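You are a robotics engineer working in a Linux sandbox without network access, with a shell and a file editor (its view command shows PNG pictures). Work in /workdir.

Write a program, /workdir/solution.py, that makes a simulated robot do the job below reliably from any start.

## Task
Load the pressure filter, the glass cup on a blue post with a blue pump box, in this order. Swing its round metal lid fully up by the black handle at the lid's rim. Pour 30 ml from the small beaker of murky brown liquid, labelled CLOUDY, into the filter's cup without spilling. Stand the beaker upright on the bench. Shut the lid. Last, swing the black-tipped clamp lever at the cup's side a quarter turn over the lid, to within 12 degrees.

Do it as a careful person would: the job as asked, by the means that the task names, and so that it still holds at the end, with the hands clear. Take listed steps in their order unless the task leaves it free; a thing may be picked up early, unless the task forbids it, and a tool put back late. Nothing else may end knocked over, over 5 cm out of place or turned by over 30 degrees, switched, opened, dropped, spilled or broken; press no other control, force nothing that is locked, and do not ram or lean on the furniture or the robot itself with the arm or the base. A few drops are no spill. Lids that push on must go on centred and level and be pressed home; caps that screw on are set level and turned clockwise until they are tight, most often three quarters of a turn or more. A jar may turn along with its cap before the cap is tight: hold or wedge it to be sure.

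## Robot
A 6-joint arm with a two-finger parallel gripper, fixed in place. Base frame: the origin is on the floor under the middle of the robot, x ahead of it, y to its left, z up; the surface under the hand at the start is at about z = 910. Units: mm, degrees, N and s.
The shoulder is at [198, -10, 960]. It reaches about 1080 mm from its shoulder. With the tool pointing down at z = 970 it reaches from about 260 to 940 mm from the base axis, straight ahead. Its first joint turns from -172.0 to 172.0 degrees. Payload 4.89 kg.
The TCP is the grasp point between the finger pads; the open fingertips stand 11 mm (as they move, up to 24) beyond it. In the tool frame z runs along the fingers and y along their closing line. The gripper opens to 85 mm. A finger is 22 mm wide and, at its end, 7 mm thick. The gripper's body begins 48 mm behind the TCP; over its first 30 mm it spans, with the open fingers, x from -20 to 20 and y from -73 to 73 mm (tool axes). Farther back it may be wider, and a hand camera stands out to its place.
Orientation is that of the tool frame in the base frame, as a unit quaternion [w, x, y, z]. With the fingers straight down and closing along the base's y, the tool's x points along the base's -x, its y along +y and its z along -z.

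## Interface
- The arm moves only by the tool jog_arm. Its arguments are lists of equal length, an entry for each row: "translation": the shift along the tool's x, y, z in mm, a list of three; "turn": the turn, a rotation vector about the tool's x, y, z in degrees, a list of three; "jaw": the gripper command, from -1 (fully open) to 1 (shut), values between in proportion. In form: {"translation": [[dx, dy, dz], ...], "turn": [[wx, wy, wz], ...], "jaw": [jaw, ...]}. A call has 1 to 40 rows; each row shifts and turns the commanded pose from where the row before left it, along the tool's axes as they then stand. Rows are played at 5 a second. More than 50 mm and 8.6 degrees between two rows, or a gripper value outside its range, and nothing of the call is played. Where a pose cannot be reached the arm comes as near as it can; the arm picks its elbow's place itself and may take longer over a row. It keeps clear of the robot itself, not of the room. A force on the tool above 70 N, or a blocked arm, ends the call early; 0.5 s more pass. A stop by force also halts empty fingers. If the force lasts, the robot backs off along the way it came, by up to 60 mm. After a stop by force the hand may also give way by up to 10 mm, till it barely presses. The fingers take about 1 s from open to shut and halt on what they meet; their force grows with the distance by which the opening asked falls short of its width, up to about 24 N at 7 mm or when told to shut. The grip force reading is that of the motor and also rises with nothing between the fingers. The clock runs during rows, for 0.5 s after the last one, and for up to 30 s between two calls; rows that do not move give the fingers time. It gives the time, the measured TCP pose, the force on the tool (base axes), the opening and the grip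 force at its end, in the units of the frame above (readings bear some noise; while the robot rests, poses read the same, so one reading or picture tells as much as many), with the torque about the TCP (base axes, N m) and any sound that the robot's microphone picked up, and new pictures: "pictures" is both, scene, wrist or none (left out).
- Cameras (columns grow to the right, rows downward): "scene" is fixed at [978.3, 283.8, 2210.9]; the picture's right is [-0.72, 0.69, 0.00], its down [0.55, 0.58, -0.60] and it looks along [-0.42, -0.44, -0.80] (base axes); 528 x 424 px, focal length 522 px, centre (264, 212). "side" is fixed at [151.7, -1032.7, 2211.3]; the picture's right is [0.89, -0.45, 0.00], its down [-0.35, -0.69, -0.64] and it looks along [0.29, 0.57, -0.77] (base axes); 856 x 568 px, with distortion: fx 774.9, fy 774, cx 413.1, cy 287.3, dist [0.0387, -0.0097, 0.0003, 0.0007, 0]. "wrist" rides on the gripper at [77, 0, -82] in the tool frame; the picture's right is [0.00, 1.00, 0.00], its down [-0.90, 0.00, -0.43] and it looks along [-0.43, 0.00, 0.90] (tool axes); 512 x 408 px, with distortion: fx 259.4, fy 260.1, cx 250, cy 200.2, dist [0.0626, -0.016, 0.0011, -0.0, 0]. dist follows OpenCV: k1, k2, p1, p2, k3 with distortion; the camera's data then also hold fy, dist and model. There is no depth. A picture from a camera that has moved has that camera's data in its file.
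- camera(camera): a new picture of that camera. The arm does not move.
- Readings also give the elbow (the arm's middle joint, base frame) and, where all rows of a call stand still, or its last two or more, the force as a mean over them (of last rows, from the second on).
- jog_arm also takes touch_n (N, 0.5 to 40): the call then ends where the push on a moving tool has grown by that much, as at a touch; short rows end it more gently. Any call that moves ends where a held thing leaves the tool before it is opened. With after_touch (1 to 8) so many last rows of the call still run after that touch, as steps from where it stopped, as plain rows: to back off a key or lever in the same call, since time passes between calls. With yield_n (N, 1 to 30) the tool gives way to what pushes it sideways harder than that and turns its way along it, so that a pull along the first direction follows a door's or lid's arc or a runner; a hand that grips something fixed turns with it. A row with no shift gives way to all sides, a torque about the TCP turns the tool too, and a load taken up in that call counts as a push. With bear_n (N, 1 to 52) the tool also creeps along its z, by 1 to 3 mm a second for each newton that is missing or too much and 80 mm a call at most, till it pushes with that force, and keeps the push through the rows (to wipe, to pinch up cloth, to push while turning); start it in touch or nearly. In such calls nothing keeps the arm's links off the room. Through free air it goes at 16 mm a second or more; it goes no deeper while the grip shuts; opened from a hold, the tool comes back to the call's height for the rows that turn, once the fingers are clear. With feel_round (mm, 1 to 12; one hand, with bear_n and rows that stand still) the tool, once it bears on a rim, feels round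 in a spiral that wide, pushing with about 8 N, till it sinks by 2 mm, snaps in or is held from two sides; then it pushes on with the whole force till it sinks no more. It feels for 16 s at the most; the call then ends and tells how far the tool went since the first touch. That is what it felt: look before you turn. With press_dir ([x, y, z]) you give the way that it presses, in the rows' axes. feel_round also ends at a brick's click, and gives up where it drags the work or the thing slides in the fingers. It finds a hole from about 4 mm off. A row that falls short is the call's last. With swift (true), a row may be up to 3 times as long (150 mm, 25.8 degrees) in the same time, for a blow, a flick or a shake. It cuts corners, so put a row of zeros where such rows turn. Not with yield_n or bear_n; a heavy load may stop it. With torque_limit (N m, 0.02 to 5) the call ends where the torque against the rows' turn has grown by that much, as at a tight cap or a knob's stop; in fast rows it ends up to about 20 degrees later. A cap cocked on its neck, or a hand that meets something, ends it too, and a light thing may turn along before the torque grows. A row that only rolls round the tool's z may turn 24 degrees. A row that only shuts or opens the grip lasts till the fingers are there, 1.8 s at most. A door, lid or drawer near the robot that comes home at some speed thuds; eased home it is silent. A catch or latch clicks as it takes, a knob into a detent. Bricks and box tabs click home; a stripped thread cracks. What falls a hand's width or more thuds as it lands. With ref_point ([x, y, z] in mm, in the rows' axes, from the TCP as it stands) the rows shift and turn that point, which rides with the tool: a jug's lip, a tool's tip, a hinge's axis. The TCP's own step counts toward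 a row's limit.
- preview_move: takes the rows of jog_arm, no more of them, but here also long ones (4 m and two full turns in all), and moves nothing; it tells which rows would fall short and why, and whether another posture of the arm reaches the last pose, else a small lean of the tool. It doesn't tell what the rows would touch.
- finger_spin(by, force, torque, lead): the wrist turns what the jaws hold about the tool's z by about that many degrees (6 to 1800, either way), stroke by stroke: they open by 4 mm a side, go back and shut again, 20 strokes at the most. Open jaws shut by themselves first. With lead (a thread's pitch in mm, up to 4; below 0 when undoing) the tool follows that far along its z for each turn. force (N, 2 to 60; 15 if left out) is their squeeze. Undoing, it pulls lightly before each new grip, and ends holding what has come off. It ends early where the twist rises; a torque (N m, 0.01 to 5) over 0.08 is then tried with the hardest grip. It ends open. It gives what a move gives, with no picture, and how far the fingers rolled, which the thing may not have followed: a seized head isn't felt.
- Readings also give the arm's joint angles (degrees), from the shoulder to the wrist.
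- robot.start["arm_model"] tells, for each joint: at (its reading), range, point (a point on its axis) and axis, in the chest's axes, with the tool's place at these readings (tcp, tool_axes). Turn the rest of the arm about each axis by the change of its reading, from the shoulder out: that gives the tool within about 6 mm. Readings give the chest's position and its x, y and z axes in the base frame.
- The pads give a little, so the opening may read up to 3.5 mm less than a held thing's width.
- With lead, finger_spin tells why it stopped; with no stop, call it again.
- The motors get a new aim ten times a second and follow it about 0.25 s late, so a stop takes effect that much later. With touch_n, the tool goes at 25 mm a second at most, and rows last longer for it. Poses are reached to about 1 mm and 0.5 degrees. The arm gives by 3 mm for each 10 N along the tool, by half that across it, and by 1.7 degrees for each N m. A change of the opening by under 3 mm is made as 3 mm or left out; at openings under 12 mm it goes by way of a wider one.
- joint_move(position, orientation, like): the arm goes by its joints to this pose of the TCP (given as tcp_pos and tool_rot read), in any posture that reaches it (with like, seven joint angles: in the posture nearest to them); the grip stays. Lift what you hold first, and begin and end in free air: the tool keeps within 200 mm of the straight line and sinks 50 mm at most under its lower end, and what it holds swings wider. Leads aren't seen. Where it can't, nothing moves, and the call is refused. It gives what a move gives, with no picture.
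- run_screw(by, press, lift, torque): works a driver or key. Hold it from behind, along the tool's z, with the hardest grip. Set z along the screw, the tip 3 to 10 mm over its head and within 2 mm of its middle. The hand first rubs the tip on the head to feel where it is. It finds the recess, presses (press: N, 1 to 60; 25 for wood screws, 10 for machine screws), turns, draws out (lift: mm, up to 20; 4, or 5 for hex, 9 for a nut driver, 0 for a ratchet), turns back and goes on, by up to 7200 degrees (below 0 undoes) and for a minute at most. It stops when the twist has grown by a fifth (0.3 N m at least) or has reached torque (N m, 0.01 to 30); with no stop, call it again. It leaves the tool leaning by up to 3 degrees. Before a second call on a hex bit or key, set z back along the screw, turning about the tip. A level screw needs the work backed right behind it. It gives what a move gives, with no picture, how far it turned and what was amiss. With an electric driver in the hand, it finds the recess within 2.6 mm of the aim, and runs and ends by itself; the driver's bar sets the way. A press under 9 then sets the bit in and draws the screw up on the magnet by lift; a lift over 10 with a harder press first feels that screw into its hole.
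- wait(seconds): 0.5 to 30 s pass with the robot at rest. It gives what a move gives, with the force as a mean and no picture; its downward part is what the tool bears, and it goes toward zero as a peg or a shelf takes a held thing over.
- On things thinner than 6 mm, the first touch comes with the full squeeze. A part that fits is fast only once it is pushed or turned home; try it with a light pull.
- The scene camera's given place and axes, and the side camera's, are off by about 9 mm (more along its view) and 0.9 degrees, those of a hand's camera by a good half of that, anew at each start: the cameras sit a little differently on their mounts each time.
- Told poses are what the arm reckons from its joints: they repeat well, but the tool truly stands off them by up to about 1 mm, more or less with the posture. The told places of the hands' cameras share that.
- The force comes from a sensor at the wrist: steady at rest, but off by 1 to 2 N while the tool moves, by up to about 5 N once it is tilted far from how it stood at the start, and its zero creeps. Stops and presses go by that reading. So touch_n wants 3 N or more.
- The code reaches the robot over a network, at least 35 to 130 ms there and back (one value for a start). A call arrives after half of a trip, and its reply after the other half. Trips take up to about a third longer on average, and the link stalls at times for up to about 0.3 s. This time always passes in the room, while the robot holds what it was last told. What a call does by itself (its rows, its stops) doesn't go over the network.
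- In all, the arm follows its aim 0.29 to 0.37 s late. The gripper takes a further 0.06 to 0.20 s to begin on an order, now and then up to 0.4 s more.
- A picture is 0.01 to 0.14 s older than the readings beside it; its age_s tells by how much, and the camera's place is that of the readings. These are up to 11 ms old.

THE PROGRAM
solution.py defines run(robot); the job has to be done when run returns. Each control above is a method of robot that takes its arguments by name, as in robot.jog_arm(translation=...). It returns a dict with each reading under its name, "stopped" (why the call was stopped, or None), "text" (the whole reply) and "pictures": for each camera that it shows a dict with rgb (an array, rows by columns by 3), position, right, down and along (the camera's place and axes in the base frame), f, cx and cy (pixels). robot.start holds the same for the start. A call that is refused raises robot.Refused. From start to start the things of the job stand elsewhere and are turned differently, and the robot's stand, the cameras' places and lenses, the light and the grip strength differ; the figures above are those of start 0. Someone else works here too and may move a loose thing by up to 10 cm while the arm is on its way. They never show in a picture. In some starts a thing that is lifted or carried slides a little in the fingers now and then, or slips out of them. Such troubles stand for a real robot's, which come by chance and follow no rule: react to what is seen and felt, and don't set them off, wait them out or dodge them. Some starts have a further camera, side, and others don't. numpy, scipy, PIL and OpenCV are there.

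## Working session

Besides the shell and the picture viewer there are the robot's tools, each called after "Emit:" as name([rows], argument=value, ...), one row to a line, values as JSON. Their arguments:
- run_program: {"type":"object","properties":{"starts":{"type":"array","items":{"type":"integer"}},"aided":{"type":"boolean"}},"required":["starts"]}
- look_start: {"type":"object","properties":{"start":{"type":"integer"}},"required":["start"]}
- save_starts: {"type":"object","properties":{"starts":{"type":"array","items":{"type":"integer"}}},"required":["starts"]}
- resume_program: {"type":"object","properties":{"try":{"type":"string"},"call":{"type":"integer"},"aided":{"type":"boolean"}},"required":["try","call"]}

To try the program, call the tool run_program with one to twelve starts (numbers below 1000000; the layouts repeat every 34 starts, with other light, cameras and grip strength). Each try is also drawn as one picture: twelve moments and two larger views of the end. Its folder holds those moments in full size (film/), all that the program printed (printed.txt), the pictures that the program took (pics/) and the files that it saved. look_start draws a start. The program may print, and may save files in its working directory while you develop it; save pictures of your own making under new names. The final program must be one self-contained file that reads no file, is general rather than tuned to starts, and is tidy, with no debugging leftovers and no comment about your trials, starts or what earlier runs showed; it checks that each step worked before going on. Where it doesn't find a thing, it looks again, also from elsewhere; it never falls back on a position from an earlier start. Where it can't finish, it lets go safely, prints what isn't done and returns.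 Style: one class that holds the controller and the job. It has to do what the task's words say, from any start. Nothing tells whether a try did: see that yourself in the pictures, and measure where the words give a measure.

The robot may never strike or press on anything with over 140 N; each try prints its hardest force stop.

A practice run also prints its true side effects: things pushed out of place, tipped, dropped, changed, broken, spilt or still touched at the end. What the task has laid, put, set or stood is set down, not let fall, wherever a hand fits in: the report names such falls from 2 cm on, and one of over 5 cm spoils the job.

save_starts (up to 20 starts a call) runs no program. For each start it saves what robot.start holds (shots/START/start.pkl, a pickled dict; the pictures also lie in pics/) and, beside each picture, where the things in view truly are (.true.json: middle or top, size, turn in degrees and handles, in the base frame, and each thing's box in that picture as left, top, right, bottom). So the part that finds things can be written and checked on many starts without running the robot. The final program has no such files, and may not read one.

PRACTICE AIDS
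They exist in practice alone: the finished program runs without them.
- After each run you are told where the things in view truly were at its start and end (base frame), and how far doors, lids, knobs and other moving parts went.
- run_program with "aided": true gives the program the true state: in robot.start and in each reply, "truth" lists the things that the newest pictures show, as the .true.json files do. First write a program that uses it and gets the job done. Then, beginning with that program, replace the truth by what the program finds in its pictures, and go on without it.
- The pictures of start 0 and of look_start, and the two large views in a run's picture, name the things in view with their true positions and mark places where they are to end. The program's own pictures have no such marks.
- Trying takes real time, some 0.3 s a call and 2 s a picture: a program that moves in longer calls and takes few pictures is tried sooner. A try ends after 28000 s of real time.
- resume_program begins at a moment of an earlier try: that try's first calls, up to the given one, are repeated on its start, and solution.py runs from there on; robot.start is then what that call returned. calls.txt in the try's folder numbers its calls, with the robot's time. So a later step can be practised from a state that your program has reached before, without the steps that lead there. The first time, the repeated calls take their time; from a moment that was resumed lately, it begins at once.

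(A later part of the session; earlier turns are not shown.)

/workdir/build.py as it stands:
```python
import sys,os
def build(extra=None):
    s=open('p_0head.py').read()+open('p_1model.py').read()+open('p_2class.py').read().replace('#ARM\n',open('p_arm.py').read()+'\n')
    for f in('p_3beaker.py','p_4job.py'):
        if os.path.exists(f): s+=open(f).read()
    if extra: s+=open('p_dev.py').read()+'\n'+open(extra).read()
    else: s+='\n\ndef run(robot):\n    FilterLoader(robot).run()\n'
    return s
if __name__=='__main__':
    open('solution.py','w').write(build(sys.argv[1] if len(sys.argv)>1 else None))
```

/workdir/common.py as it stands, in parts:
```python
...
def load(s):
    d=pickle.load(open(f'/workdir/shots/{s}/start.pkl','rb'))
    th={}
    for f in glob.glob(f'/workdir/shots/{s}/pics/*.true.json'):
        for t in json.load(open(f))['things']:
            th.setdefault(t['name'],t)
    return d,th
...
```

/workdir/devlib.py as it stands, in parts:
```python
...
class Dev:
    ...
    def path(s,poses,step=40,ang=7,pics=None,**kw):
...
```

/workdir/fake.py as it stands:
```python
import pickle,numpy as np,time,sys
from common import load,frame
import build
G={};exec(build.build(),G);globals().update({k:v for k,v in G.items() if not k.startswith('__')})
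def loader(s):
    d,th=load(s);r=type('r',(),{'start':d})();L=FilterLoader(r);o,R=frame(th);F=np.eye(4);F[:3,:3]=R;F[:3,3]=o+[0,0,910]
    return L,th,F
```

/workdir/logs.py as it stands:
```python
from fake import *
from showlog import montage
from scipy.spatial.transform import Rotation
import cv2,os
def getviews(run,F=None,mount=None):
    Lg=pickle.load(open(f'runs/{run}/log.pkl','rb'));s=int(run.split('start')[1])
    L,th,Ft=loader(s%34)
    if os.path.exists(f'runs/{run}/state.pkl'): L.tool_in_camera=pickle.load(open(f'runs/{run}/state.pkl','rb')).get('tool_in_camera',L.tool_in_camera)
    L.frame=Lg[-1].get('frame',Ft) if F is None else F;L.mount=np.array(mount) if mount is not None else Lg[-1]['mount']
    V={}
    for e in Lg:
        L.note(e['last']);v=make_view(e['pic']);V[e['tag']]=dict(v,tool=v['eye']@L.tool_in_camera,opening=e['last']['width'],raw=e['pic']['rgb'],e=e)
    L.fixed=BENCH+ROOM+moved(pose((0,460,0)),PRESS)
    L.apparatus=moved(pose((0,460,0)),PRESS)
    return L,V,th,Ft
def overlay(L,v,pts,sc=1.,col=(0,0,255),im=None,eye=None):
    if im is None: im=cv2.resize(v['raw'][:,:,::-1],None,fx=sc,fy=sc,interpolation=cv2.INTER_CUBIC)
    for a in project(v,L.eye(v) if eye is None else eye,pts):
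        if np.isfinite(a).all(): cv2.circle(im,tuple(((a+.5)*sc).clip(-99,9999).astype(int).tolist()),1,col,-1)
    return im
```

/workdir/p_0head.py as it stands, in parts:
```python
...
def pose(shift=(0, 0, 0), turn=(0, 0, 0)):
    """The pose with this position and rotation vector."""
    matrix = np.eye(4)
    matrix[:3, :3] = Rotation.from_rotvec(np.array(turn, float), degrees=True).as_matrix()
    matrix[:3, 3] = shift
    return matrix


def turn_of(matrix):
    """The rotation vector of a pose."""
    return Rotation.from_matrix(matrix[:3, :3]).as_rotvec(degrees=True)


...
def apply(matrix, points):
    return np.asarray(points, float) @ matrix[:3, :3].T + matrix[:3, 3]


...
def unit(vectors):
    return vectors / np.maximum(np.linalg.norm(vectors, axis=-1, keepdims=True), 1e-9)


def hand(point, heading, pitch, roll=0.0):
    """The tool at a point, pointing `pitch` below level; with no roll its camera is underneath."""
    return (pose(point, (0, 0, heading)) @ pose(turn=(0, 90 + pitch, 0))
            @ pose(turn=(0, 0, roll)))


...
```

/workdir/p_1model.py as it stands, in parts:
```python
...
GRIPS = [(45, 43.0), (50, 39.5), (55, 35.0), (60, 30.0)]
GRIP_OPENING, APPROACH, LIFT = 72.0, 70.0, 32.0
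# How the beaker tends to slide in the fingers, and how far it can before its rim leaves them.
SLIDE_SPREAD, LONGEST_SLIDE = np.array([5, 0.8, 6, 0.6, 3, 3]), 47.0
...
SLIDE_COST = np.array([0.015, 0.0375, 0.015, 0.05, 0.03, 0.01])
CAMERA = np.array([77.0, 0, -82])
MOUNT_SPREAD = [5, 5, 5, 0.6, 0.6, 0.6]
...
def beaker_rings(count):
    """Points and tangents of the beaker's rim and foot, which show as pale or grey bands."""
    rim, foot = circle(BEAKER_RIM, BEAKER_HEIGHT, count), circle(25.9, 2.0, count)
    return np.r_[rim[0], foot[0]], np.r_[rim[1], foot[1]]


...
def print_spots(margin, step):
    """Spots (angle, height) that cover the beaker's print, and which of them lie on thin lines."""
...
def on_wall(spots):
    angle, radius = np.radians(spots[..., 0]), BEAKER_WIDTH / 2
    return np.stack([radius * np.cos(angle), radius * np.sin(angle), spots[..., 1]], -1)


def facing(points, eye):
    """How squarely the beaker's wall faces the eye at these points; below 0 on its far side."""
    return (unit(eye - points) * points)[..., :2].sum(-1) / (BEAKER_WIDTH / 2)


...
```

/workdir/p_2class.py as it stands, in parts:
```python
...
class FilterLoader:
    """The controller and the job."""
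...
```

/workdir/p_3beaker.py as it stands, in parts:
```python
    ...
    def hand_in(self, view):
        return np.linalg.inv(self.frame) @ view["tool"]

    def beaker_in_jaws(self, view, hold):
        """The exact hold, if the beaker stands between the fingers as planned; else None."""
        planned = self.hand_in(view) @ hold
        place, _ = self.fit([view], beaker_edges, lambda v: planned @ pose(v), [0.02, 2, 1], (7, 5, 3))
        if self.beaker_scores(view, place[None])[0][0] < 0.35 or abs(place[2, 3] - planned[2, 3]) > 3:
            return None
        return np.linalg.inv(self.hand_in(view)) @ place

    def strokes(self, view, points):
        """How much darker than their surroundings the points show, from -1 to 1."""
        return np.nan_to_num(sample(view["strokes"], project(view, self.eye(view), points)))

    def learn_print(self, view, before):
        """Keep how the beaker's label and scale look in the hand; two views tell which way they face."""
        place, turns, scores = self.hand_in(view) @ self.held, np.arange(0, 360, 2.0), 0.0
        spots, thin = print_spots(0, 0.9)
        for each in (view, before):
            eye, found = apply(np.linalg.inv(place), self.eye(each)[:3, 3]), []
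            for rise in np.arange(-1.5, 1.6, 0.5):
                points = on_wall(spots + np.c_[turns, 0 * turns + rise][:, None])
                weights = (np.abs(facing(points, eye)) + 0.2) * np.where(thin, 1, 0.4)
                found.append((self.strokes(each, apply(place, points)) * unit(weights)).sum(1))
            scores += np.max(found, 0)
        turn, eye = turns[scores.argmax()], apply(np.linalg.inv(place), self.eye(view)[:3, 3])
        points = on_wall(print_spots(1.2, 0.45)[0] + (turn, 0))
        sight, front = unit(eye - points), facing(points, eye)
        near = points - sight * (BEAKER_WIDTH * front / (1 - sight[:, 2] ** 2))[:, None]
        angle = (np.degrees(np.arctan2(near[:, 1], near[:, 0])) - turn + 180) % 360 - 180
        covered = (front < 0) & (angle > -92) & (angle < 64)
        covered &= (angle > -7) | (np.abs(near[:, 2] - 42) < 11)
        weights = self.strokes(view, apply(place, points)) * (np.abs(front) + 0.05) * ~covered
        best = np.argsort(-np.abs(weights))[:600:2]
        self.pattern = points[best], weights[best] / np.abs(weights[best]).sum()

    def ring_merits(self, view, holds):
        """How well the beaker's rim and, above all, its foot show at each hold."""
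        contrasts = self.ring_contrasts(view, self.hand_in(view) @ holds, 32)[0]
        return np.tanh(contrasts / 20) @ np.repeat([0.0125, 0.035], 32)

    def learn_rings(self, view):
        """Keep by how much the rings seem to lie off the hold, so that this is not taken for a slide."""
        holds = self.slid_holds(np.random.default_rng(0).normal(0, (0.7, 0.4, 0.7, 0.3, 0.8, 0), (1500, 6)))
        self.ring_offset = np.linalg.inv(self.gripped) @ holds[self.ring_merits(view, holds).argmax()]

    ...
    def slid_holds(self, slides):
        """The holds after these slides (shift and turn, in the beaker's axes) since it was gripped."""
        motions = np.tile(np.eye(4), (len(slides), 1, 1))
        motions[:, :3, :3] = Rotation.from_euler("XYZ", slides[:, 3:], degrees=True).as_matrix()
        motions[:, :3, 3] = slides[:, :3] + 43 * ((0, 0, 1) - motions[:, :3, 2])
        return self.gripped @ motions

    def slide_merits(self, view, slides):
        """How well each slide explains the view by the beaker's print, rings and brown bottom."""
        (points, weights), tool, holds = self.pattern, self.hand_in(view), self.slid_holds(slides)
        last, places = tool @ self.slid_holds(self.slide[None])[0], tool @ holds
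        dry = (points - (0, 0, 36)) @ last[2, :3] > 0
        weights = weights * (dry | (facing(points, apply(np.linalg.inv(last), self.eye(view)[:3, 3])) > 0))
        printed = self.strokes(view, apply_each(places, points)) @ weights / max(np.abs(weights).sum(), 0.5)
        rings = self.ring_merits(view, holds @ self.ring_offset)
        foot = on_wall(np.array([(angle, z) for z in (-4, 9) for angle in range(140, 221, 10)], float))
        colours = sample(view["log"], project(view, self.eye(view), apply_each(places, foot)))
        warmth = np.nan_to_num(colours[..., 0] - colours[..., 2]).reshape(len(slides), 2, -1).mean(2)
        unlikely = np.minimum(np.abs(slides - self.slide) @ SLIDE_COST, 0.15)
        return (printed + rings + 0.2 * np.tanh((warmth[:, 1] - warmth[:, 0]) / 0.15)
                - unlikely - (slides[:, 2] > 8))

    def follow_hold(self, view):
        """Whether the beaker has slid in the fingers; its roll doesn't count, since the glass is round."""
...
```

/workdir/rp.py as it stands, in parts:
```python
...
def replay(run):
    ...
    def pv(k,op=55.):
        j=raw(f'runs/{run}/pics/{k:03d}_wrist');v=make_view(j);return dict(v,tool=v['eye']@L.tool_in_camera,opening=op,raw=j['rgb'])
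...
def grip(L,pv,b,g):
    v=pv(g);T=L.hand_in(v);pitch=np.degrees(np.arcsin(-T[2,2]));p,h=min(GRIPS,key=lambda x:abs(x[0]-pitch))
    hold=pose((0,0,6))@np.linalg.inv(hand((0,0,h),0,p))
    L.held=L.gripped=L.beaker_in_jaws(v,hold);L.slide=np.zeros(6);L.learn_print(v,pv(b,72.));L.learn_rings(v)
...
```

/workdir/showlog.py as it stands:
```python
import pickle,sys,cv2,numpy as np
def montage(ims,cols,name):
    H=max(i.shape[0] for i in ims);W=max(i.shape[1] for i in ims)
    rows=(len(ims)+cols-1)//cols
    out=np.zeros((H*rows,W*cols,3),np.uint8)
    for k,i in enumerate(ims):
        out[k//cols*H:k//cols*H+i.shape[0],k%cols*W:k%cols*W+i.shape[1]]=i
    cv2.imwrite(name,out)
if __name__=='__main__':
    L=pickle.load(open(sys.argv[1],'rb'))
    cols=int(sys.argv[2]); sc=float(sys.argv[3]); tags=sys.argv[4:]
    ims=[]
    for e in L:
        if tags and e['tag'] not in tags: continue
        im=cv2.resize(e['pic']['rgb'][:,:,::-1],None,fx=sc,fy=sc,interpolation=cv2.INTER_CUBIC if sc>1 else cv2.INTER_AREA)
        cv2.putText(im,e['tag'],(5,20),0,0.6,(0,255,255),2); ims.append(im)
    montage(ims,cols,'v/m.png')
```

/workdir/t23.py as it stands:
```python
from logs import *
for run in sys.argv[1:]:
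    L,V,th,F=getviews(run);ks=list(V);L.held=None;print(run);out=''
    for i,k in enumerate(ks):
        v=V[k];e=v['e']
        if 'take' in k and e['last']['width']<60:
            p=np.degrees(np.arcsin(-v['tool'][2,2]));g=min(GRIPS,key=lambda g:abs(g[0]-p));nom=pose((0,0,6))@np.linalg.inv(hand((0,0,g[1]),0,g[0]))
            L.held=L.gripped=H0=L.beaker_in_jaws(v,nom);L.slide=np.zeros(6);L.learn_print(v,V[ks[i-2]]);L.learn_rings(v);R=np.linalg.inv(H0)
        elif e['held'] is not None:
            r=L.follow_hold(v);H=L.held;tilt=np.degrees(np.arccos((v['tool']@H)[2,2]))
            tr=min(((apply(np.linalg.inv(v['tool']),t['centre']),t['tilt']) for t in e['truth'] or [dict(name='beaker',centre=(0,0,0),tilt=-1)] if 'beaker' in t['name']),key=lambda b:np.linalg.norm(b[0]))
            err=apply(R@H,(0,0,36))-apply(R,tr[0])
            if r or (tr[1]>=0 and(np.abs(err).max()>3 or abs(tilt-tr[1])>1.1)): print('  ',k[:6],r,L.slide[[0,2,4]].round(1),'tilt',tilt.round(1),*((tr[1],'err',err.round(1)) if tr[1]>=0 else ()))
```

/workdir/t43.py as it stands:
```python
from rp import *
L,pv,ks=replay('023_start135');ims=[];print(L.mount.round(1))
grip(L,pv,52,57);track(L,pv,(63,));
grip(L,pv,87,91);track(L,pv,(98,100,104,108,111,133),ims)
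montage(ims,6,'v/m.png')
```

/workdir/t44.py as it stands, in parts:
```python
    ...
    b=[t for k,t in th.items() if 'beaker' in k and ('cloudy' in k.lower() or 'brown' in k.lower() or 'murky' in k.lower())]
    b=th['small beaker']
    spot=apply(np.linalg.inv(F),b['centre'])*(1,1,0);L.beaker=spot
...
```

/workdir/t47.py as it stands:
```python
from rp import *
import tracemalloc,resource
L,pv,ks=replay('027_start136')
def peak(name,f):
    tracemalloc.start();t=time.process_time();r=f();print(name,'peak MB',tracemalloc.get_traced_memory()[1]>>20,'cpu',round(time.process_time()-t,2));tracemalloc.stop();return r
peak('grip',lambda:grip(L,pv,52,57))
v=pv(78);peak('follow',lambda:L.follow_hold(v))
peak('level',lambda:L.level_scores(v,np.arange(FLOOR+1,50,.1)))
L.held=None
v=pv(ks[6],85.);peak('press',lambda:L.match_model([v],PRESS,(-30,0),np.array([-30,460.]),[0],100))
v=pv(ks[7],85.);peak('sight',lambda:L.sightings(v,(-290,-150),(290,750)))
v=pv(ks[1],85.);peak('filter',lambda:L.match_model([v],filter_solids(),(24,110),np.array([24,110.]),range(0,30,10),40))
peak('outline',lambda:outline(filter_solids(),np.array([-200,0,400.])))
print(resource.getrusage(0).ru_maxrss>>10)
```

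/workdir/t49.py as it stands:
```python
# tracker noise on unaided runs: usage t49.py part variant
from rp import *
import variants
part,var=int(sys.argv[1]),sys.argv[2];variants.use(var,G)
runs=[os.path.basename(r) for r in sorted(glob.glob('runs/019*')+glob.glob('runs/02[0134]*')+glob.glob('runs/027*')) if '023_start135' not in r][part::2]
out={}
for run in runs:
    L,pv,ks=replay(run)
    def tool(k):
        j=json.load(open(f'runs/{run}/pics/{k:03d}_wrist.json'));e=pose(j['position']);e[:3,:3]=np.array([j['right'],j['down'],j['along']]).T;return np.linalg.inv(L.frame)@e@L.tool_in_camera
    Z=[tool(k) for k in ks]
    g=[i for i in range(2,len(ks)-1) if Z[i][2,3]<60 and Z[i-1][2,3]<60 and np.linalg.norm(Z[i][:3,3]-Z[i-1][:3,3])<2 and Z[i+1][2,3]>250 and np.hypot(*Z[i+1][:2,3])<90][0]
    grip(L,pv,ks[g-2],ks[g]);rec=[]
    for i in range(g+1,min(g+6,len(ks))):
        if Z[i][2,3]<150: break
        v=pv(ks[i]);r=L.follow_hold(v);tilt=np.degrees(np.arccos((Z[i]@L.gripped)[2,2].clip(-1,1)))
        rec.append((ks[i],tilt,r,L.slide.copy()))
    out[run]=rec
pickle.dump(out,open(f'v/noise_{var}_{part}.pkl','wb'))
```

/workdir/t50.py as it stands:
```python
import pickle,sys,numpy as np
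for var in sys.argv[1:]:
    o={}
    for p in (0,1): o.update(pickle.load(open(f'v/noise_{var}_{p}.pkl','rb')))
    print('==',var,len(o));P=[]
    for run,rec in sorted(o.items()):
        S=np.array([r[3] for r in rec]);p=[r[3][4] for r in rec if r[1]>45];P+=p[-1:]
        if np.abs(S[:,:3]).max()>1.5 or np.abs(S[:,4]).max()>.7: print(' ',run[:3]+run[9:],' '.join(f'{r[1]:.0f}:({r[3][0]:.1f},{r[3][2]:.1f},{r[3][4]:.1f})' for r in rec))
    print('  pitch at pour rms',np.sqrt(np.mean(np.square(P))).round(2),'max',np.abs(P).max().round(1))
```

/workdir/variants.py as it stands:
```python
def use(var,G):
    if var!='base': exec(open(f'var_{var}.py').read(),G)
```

```bash
cd /workdir && cat > t52.py <<'E'
from logs import *
L,V,th,F=getviews('016_start111');ks=list(V);v=V[ks[12]]
p=np.degrees(np.arcsin(-v['tool'][2,2]));g=min(GRIPS,key=lambda g:abs(g[0]-p));nom=pose((0,0,6))@np.linalg.inv(hand((0,0,g[1]),0,g[0]))
L.held=L.gripped=L.beaker_in_jaws(v,nom);L.slide=np.zeros(6);L.learn_print(v,V[ks[10]]);L.learn_rings(v);ims=[]
print(L.ring_offset[:3,3].round(1),turn_of(L.ring_offset).round(1))
for k in ks[12:15]:
    v=V[k];L.slide=np.zeros(6);L.held=L.gripped;L.follow_hold(v);S=L.slide;P=L.hand_in(v)@L.slid_holds(S[None])[0];L.slide=np.zeros(6)
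    print(k,S.round(1),L.slide_merits(v,np.array([S,0*S])).round(2),L.ring_merits(v,L.slid_holds(S[None])@L.ring_offset).round(2))
    im=overlay(L,v,apply(P,beaker_rings(48)[0]),2.);ims.append(overlay(L,v,apply(P,L.pattern[0][L.pattern[1]>0]),2.,(0,255,0),im)[200:800,300:720])
    ims.append(overlay(L,v,np.zeros((0,3)),2.)[200:800,300:720])
montage(ims,4,'v/m.png')
E
python3 t52.py
```

```text
[0.6 0.  0.1] [-0.4 -0.1  0. ]
12_take_beaker [0. 0. 0. 0. 0. 0.] [1.55 1.55] [0.65]
13_tip_and_look [ -1.8  -0.  -15.5  -2.4  10.    0.1] [0.63 0.18] [0.29]
14_stand_beaker [ -4.2  -0.5 -15.4   1.7  -1.5  10.8] [0.83 0.14] [0.61]
```

View /workdir/v/m.png

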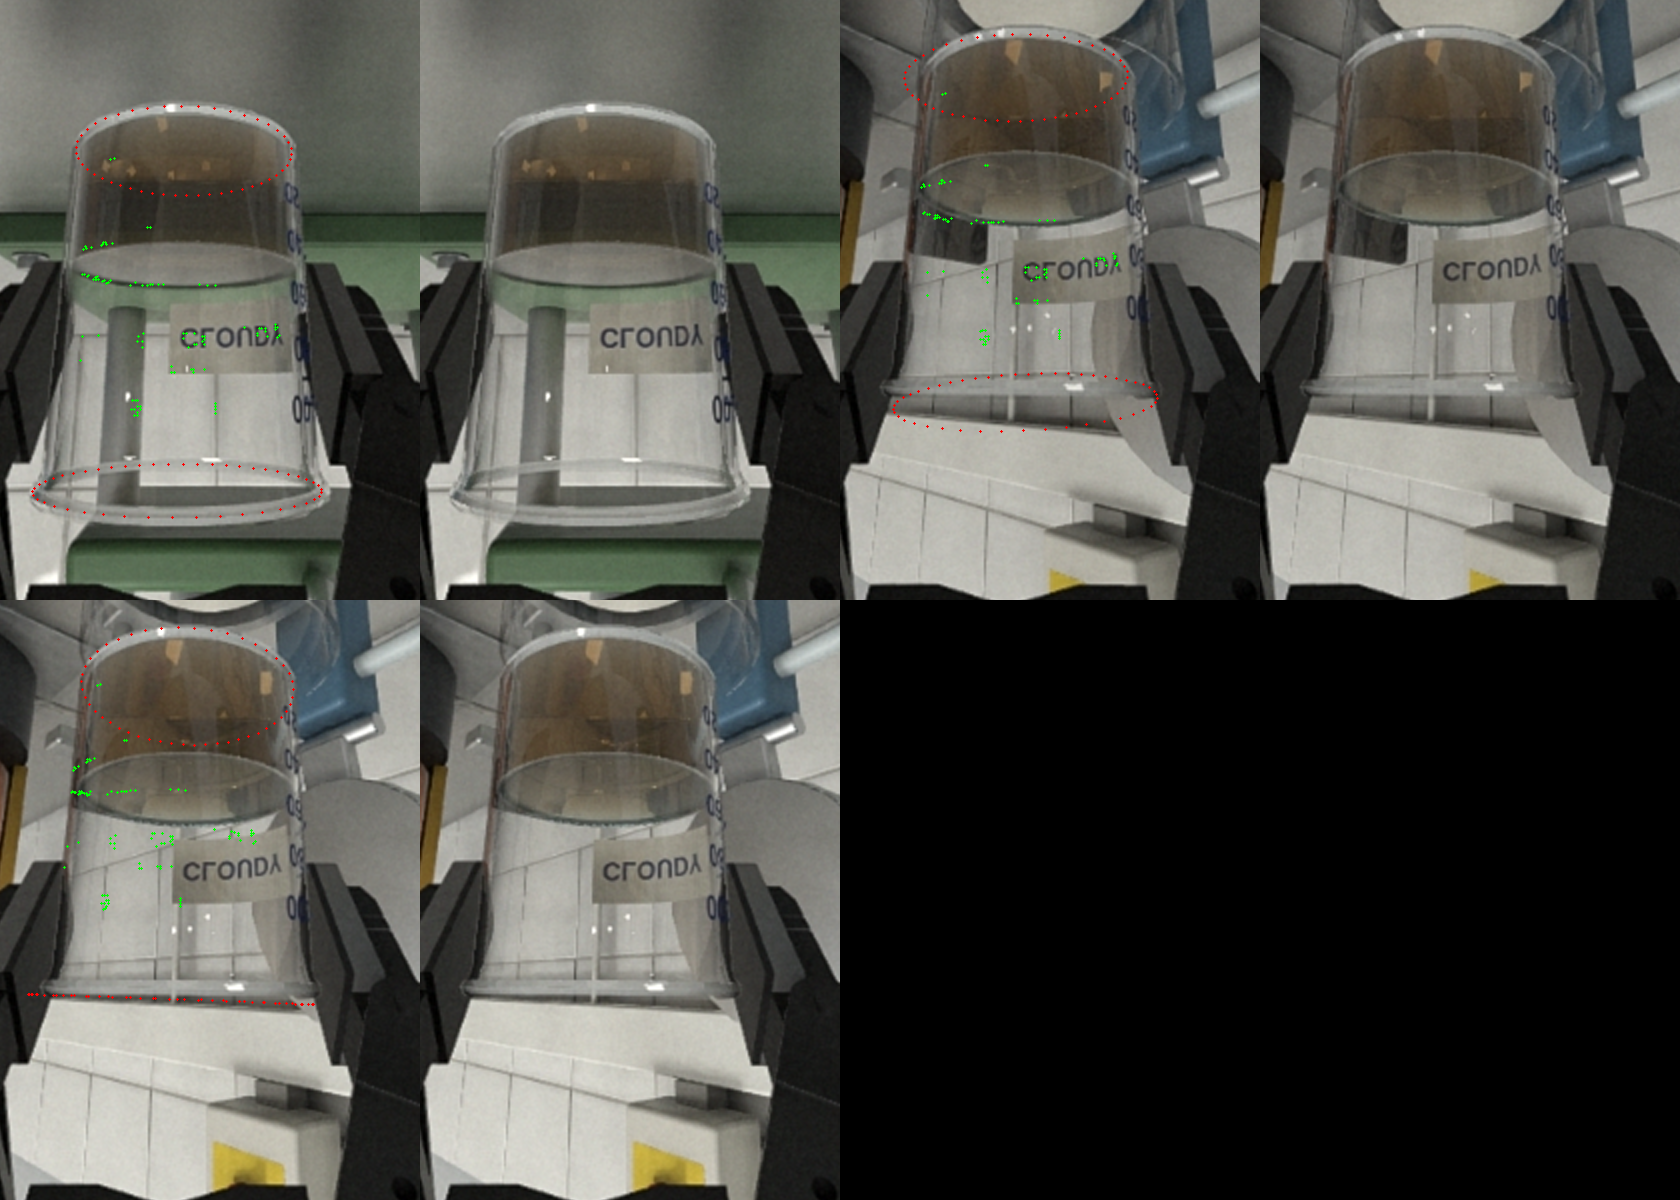

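```bash
cd /workdir && cat > t53.py <<'E'
# collect (before, grasp) views with true print turn
from rp import *
D=[]
for r in sorted(glob.glob('runs/019*')+glob.glob('runs/02[0134]*')+glob.glob('runs/027*')):
    run=os.path.basename(r);L,pv,ks=replay(run);th=loader(int(run.split('start')[1])%34)[1]
    def tool(k):
        j=json.load(open(f'runs/{run}/pics/{k:03d}_wrist.json'));e=pose(j['position']);e[:3,:3]=np.array([j['right'],j['down'],j['along']]).T;return np.linalg.inv(L.frame)@e@L.tool_in_camera
    Z=[tool(k) for k in ks]
    g=[i for i in range(2,len(ks)-1) if Z[i][2,3]<60 and Z[i-1][2,3]<60 and np.linalg.norm(Z[i][:3,3]-Z[i-1][:3,3])<2][0]
    grip(L,pv,ks[g-2],ks[g]);v=pv(ks[g]);P=v['tool']@L.held;yaw=th['small beaker']['yaw']-np.degrees(np.arctan2(P[1,0],P[0,0]))
    L.robot=None;D.append((run,L.__dict__.copy(),v,pv(ks[g-2],72.),pv(ks[g-3],72.),yaw))
for r in sorted(glob.glob('runs/015*')+glob.glob('runs/016*')):
    run=os.path.basename(r);L,V,th,F=getviews(run);ks=list(V);v=V[ks[12]]
    p=np.degrees(np.arcsin(-v['tool'][2,2]));g=min(GRIPS,key=lambda g:abs(g[0]-p));nom=pose((0,0,6))@np.linalg.inv(hand((0,0,g[1]),0,g[0]))
    L.held=L.gripped=L.beaker_in_jaws(v,nom);P=v['tool']@L.held;yaw=th['small beaker']['yaw']-np.degrees(np.arctan2(P[1,0],P[0,0]))
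    L.robot=None;D.append((run,L.__dict__.copy(),v,V[ks[10]],V[ks[9]],yaw))
slim=lambda v:{k:x for k,x in v.items() if k in('strokes','eye','focal','centre','dist','tool','opening','raw')}
pickle.dump([(r,{k:x for k,x in d.items() if k!='reply'},slim(a),slim(b),slim(c),y) for r,d,a,b,c,y in D],open('v/grasps.pkl','wb'))
E
cat > t54.py <<'E'
from logs import *
D=pickle.load(open('v/grasps.pkl','rb'));turns=np.arange(0,360,2.)
for run,d,view,before,top,yaw in D:
    L=FilterLoader.__new__(FilterLoader);L.__dict__.update(d);place=L.hand_in(view)@L.held;spots,thin=print_spots(0,.9);S=[]
    for each in (view,before):
        eye,found=apply(np.linalg.inv(place),L.eye(each)[:3,3]),[]
        for rise in np.arange(-1.5,1.6,.5):
            points=on_wall(spots+np.c_[turns,0*turns+rise][:,None]);w=(np.abs(facing(points,eye))+.2)*np.where(thin,1,.4)
            found.append((L.strokes(each,apply(place,points))*unit(w)).sum(1))
        S.append(np.max(found,0))
    s=S[0]+S[1];t=turns[s.argmax()];far=np.abs((turns-t+180)%360-180)>25
    print(run[:3]+run[9:],int(t),round((t-yaw)%360),s.max().round(1),s[far].max().round(1),end=' | ')
E
python3 t53.py && python3 t54.py
```

```text
019113 348 236 11.5 3.7 | 020114 120 110 2.4 1.7 | 020116 292 230 6.7 3.6 | 020117 180 238 17.8 0.3 | 020118 230 236 4.6 1.8 | 020119 52 237 7.2 2.4 | 020121 56 232 5.5 3.4 | 021122 54 238 8.2 2.9 | 021123 98 234 9.3 4.2 | 021124 78 240 6.6 5.1 | 021125 12 239 10.3 3.4 | 021126 76 233 9.4 6.1 | 021127 60 235 5.6 3.8 | 021128 292 92 3.2 3.1 | 023103 310 234 10.4 2.8 | 023106 342 238 11.6 3.6 | 023130 224 243 10.8 2.4 | 023131 182 239 13.4 3.6 | 023132 144 233 12.7 4.7 | 023133 6 236 11.5 4.6 | 023134 96 232 9.1 4.7 | 023135 122 233 12.2 4.4 | 024135 122 233 11.4 4.3 | 027136 312 234 9.6 3.1 | 027139 174 237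 17.2 4.1 | 027142 344 235 8.4 3.8 | 027145 166 328 4.3 4.0 | 027148 102 92 2.6 2.0 | 027151 178 236 18.1 0.9 | 027154 320 235 11.4 2.9 | 027157 94 230 6.3 4.0 | 027160 78 235 8.0 5.1 | 027163 292 237 9.6 4.1 | 027166 146 235 8.6 3.0 | 027169 122 233 12.3 4.0 | 01513 48 239 12.0 4.0 | 01518 320 235 9.3 4.2 | 01527 288 233 10.1 3.9 | 016102 316 238 8.7 2.8 | 016104 280 233 3.8 1.8 | 016105 172 235 14.4 1.1 | 016107 142 236 11.5 2.0 | 016108 346 237 7.1 3.4 | 016109 326 334 1.9 1.6 | 016110 242 243 2.0 1.2 | 016111 168 330 4.0 3.4 | 
```

```bash
cd /workdir && cat > t55.py <<'E'
from logs import *
D=pickle.load(open('v/grasps.pkl','rb'));turns=np.arange(0,360,2.);R=[]
word=np.mgrid[-81:-14:2.0,39.5:44.6:1.0].reshape(2,-1).T
blank=np.concatenate([np.mgrid[-81:-14:2.0,z:z+2.1:1.0].reshape(2,-1).T for z in (35,47)])
for run,d,view,before,top,yaw in D:
    L=FilterLoader.__new__(FilterLoader);L.__dict__.update(d);place=L.hand_in(view)@L.held;spots,thin=print_spots(0,.9);S=[]
    for each in (view,before):
        eye,found=apply(np.linalg.inv(place),L.eye(each)[:3,3]),[]
        for rise in np.arange(-1.5,1.6,.5):
            off=np.c_[turns,0*turns+rise][:,None]
            points=on_wall(spots+off);w=(np.abs(facing(points,eye))+.2)*np.where(thin,1,.4)
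            a=(L.strokes(each,apply(place,points))*unit(w)).sum(1)
            pw,pb=on_wall(word+off),on_wall(blank+off)
            b=(np.abs(L.strokes(each,apply(place,pw)))*np.abs(facing(pw,eye))).mean(1);c=(np.abs(L.strokes(each,apply(place,pb)))*np.abs(facing(pb,eye))).mean(1)
            found.append((a,b,c))
        S.append(found)
    R.append((run,np.array(S),(yaw+236)%360))
for al,be in ((0,0),(5,5),(10,10),(15,15),(20,20),(30,30),(10,15),(15,20),(20,30)):
    m=[];e=[]
    for run,S,t in R:
        s=(S[:,:,0]+al*S[:,:,1]-be*S[:,:,2]).max(1).sum(0);off=np.abs((turns-t+180)%360-180);m.append(s[off<20].max()-s[off>=20].max());e.append(off[s.argmax()])
    m=np.array(m);print(al,be,np.sort(m)[:7].round(1),[R[i][0][9:] for i in np.argsort(m)[:3]],np.sort(e)[-5:].round())
E
python3 t55.py
```

```text
0 0 [-5.8 -4.5 -1.4 -0.6 -0.3 -0.2  0.4] ['114', '148', '109'] [ 94.  98. 126. 144. 144.]
5 5 [-3.6 -0.9  0.9  1.   1.6  1.6  2. ] ['114', '148', '111'] [  6.   6.   7. 138. 142.]
10 10 [-1.5  1.4  1.4  1.5  2.4  2.5  2.7] ['114', '111', '145'] [  6.   6.   6.   7. 138.]
15 15 [0.6 1.8 2.1 2.3 2.8 3.1 3.2] ['114', '145', '111'] [6. 6. 6. 6. 7.]
20 20 [2.1 2.6 2.9 3.  3.2 3.3 3.4] ['145', '114', '111'] [6. 6. 6. 6. 7.]
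30 30 [2.  2.1 2.5 2.8 3.2 3.4 3.6] ['116', '27', '163'] [6. 6. 6. 6. 7.]
10 15 [-0.2  1.   1.3  2.   2.1  2.4  2.5] ['114', '145', '111'] [  6.   6.   6.   7. 138.]
15 20 [1.4 1.9 2.  2.5 2.8 2.8 2.8] ['145', '114', '111'] [5. 6. 6. 6. 7.]
20 30 [1.4 2.6 2.6 2.7 2.9 3.7 3.9] ['145', '116', '111'] [5. 6. 6. 6. 7.]
```

```bash
cd /workdir && python3 - <<'E'
p=open('p_3beaker.py').read()
a=p.index("    def learn_print(self");b=p.index("        points = on_wall(print_spots(1.2, 0.45)")
p=p[:a]+'''    def print_scores(self, view, place, turns):
        """How well a view shows the print at each turn: dark lines, and a word between blank margins."""
        eye = apply(np.linalg.inv(place), self.eye(view)[:3, 3])
        shifts = np.stack(np.meshgrid(turns, np.arange(-1.5, 1.6, 0.5)), -1)

        def look(spots):
            points = on_wall(spots + shifts[:, :, None])
            return self.strokes(view, apply(place, points)), np.abs(facing(points, eye))

        def lettering(heights):
            strokes, front = look(np.stack(np.meshgrid(np.arange(-81, -14, 2), heights), -1).reshape(-1, 2))
            return np.abs(strokes * front).mean(-1)

        spots, thin = print_spots(0, 0.9)
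        strokes, front = look(spots)
        lines = (strokes * unit((front + 0.2) * np.where(thin, 1, 0.4))).sum(-1)
        return (lines + 20 * (lettering(np.arange(39.5, 45)) - lettering([35, 36, 37, 47, 48, 49]))).max(0)

    def learn_print(self, view, before):
        """Keep how the beaker's label and scale look in the hand; two views tell which way they face."""
        place, turns = self.hand_in(view) @ self.held, np.arange(0, 360, 2.0)
        turn = turns[sum(self.print_scores(each, place, turns) for each in (view, before)).argmax()]
        eye = apply(np.linalg.inv(place), self.eye(view)[:3, 3])
'''+p[b:]
p=p.replace("np.minimum(np.abs(slides - self.slide) @ SLIDE_COST, 0.15)","0.03 * np.log1p(np.abs(slides - self.slide) / SMALL_SLIDE).sum(1)")
open('p_3beaker.py','w').write(p)
p=open('p_1model.py').read()
a=p.index("# How the beaker tends to slide");b=p.index("CAMERA = np.array")
p=p[:a]+'''# Slides of the beaker in the fingers (shift and turn): slight ones, usual ones, and down to its rim.
SMALL_SLIDE, SLIDE_SPREAD = np.array([1.4, 0.5, 1.4, 0.4, 0.6, 3]), np.array([5, 0.8, 6, 0.6, 3, 3])
LONGEST_SLIDE = 47.0
'''+p[b:]
open('p_1model.py','w').write(p)
E
awk 'length>108{print FILENAME": "FNR": "length}' p_[0-4a]*.py
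export OMP_NUM_THREADS=1 OPENBLAS_NUM_THREADS=1; python3 t23.py 013_start33 014_start13 014_start27 014_start4 015_start13 015_start18 015_start27 025_start135 026_start1 > v/a.txt 2>&1 & python3 t23.py 016_start102 016_start104 016_start105 016_start107 016_start108 016_start109 016_start110 016_start111 022_start126 026_start27 > v/b.txt 2>&1; python3 t43.py; wait; cat v/a.txt v/b.txt
```

```text
[-0.7  2.8 -7.2  0.3  0.3  0.4]
63 True [  0.   -0.  -20.4] [-0.  -0.6  0. ] z 247.5 tilt 0.5 
98 True [  0.    1.3 -41.7] [-0.  0. -0.] z 231.5 tilt 1.0 
100 True [  2.    4.  -39.1] [-0. -0.  0.] z 232.2 tilt 0.9 
104 True [  3.5   0.8 -26.2] [ 1.  -8.7 -0.1] z 226.8 tilt 9.4 
108 True [-15.8   0.6 -10.1] [1.  0.6 0. ] z 0.6 tilt 0.6 
111 False [-15.8   0.1  -9.9] [0.7 0.6 0. ] z 0.5 tilt 0.6 
133 False [-15.8   0.1  -9.9] [0.7 0.6 0. ] z 11.9 tilt 1.2 
013_start33
   16_pou True [-2.5 -0.5 -0. ] tilt 0.7 0 err [ 0.7 -1.1 -0.3]
   23_sta True [-4.5 -0.  -2. ] tilt 1.9 2 err [ 1.  -0.6 -0.3]
014_start13
014_start27
   13_pou True [ -1.1 -23.5  -0.9] tilt 1.3 0 err [ 1.2 -0.4  0.9]
   14_tip True [  5.4 -23.   -0.9] tilt 1.8 4 err [ 6.2 -0.1  1.1]
   15_tip True [  7.5 -18.8  -7.8] tilt 7.3 8 err [ 6.1 -0.2  0.5]
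   16_tip True [  7.9 -14.5 -12.7] tilt 11.1 11 err [ 5.7 -0.6  1.4]
   17_tip True [  7.8 -12.2 -12.7] tilt 11.7 11 err [ 5.3 -0.1  1.1]
014_start4
   13_pou True [ 0.  -1.8  0.1] tilt 0.4 0 err [-1.4 -0.4  0.2]
   21_tip True [ 1.8 -1.9  0.2] tilt 12.7 13 err [0.4 0.1 0. ]
   22_sta True [ 0.1 -1.9  0.2] tilt 0.7 1 err [-0.8  1.   0.3]
015_start13
   21_sta False [0. 0. 0.] tilt 0.6 1 err [3.4 0.5 2.6]
015_start18
015_start27
   13_tip True [ -0.9 -18.7  -0.5] tilt 0.7 0 err [ 0.7 -0.7  0.6]
025_start135
   13_tip True [ -0.1 -40.8   0. ] tilt 0.1 0 err [-0.6 -0.4 -0.1]
   22_tip True [  7.  -24.1  -3.3] tilt 3.3 3 err [-0.4  0.1 -0.1]
026_start1
016_start102
016_start104
016_start105
016_start107
016_start108
016_start109
016_start110
016_start111
   13_tip True [  0.  -17.7  -0. ] tilt 0.4 1 err [ 0.6 -0.8 -0.6]
022_start126
026_start27
   19_tip True [ 1.8  0.  -0.9] tilt 1.5 1 err [ 0.5 -0.2  1.4]
```

```bash
cd /workdir; export OMP_NUM_THREADS=1 OPENBLAS_NUM_THREADS=1; python3 t49.py 0 base & python3 t49.py 1 base; wait; python3 t50.py base
```

```text
== base 34
  019113 1:(-3.7,0.5,-3.0) 3:(-3.7,0.5,-3.0) 15:(-3.7,0.5,-3.0) 58:(-3.7,0.5,-3.0) 3:(-3.7,0.5,-3.0)
  020114 0:(0.0,0.0,0.0) 12:(0.0,0.0,0.0) 55:(0.0,0.0,0.0) 0:(0.2,0.2,-1.9) 2:(0.2,0.2,-1.9)
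  021124 0:(-1.0,-0.7,-1.5) 13:(-1.0,-0.7,-1.5) 57:(-1.0,-0.7,-1.5) 57:(-1.0,-0.7,-1.5) 1:(-1.0,-0.7,-1.5)
  023130 0:(-1.1,-0.3,-1.4) 1:(-1.1,-0.3,-1.4) 13:(-1.1,-0.3,-1.4) 56:(-1.1,-0.3,-1.4) 1:(-1.1,-0.3,-1.4)
  027139 1:(0.0,0.0,0.0) 12:(0.0,0.0,0.0) 55:(4.8,0.1,-0.0) 55:(4.8,0.1,-0.0) 0:(0.2,-0.1,-0.0)
  027142 0:(0.0,0.0,0.0) 12:(0.0,0.0,0.0) 56:(0.0,0.0,0.0) 1:(-0.4,-0.3,-0.9) 13:(-0.4,-0.3,-0.9)
  027145 1:(-1.4,-0.8,-1.3) 12:(-1.4,-0.8,-1.3) 56:(-1.4,-0.8,-1.3) 1:(-1.4,-0.8,-1.3) 13:(-1.4,-0.8,-1.3)
  027157 0:(0.0,0.0,0.0) 12:(0.0,0.0,0.0) 55:(1.6,-0.4,0.0) 0:(1.6,0.3,-2.7) 2:(1.6,0.3,-2.7)
  pitch at pour rms 0.67 max 3.0
```

```bash
cd /workdir && python3 t47.py | tail -8 | paste - - - -; python3 build.py && cp solution.py cand_028.py && grep -c "dbg\|pickle\|open(" solution.py; awk 'length>108{print FNR": "length}' solution.py
```

```text
grip peak MB 122 cpu 0.6	follow peak MB 34 cpu 1.72	level peak MB 8 cpu 0.01	press peak MB 39 cpu 0.22
sight peak MB 41 cpu 0.95	filter peak MB 5 cpu 1.29	outline peak MB 0 cpu 0.44	223
0
```

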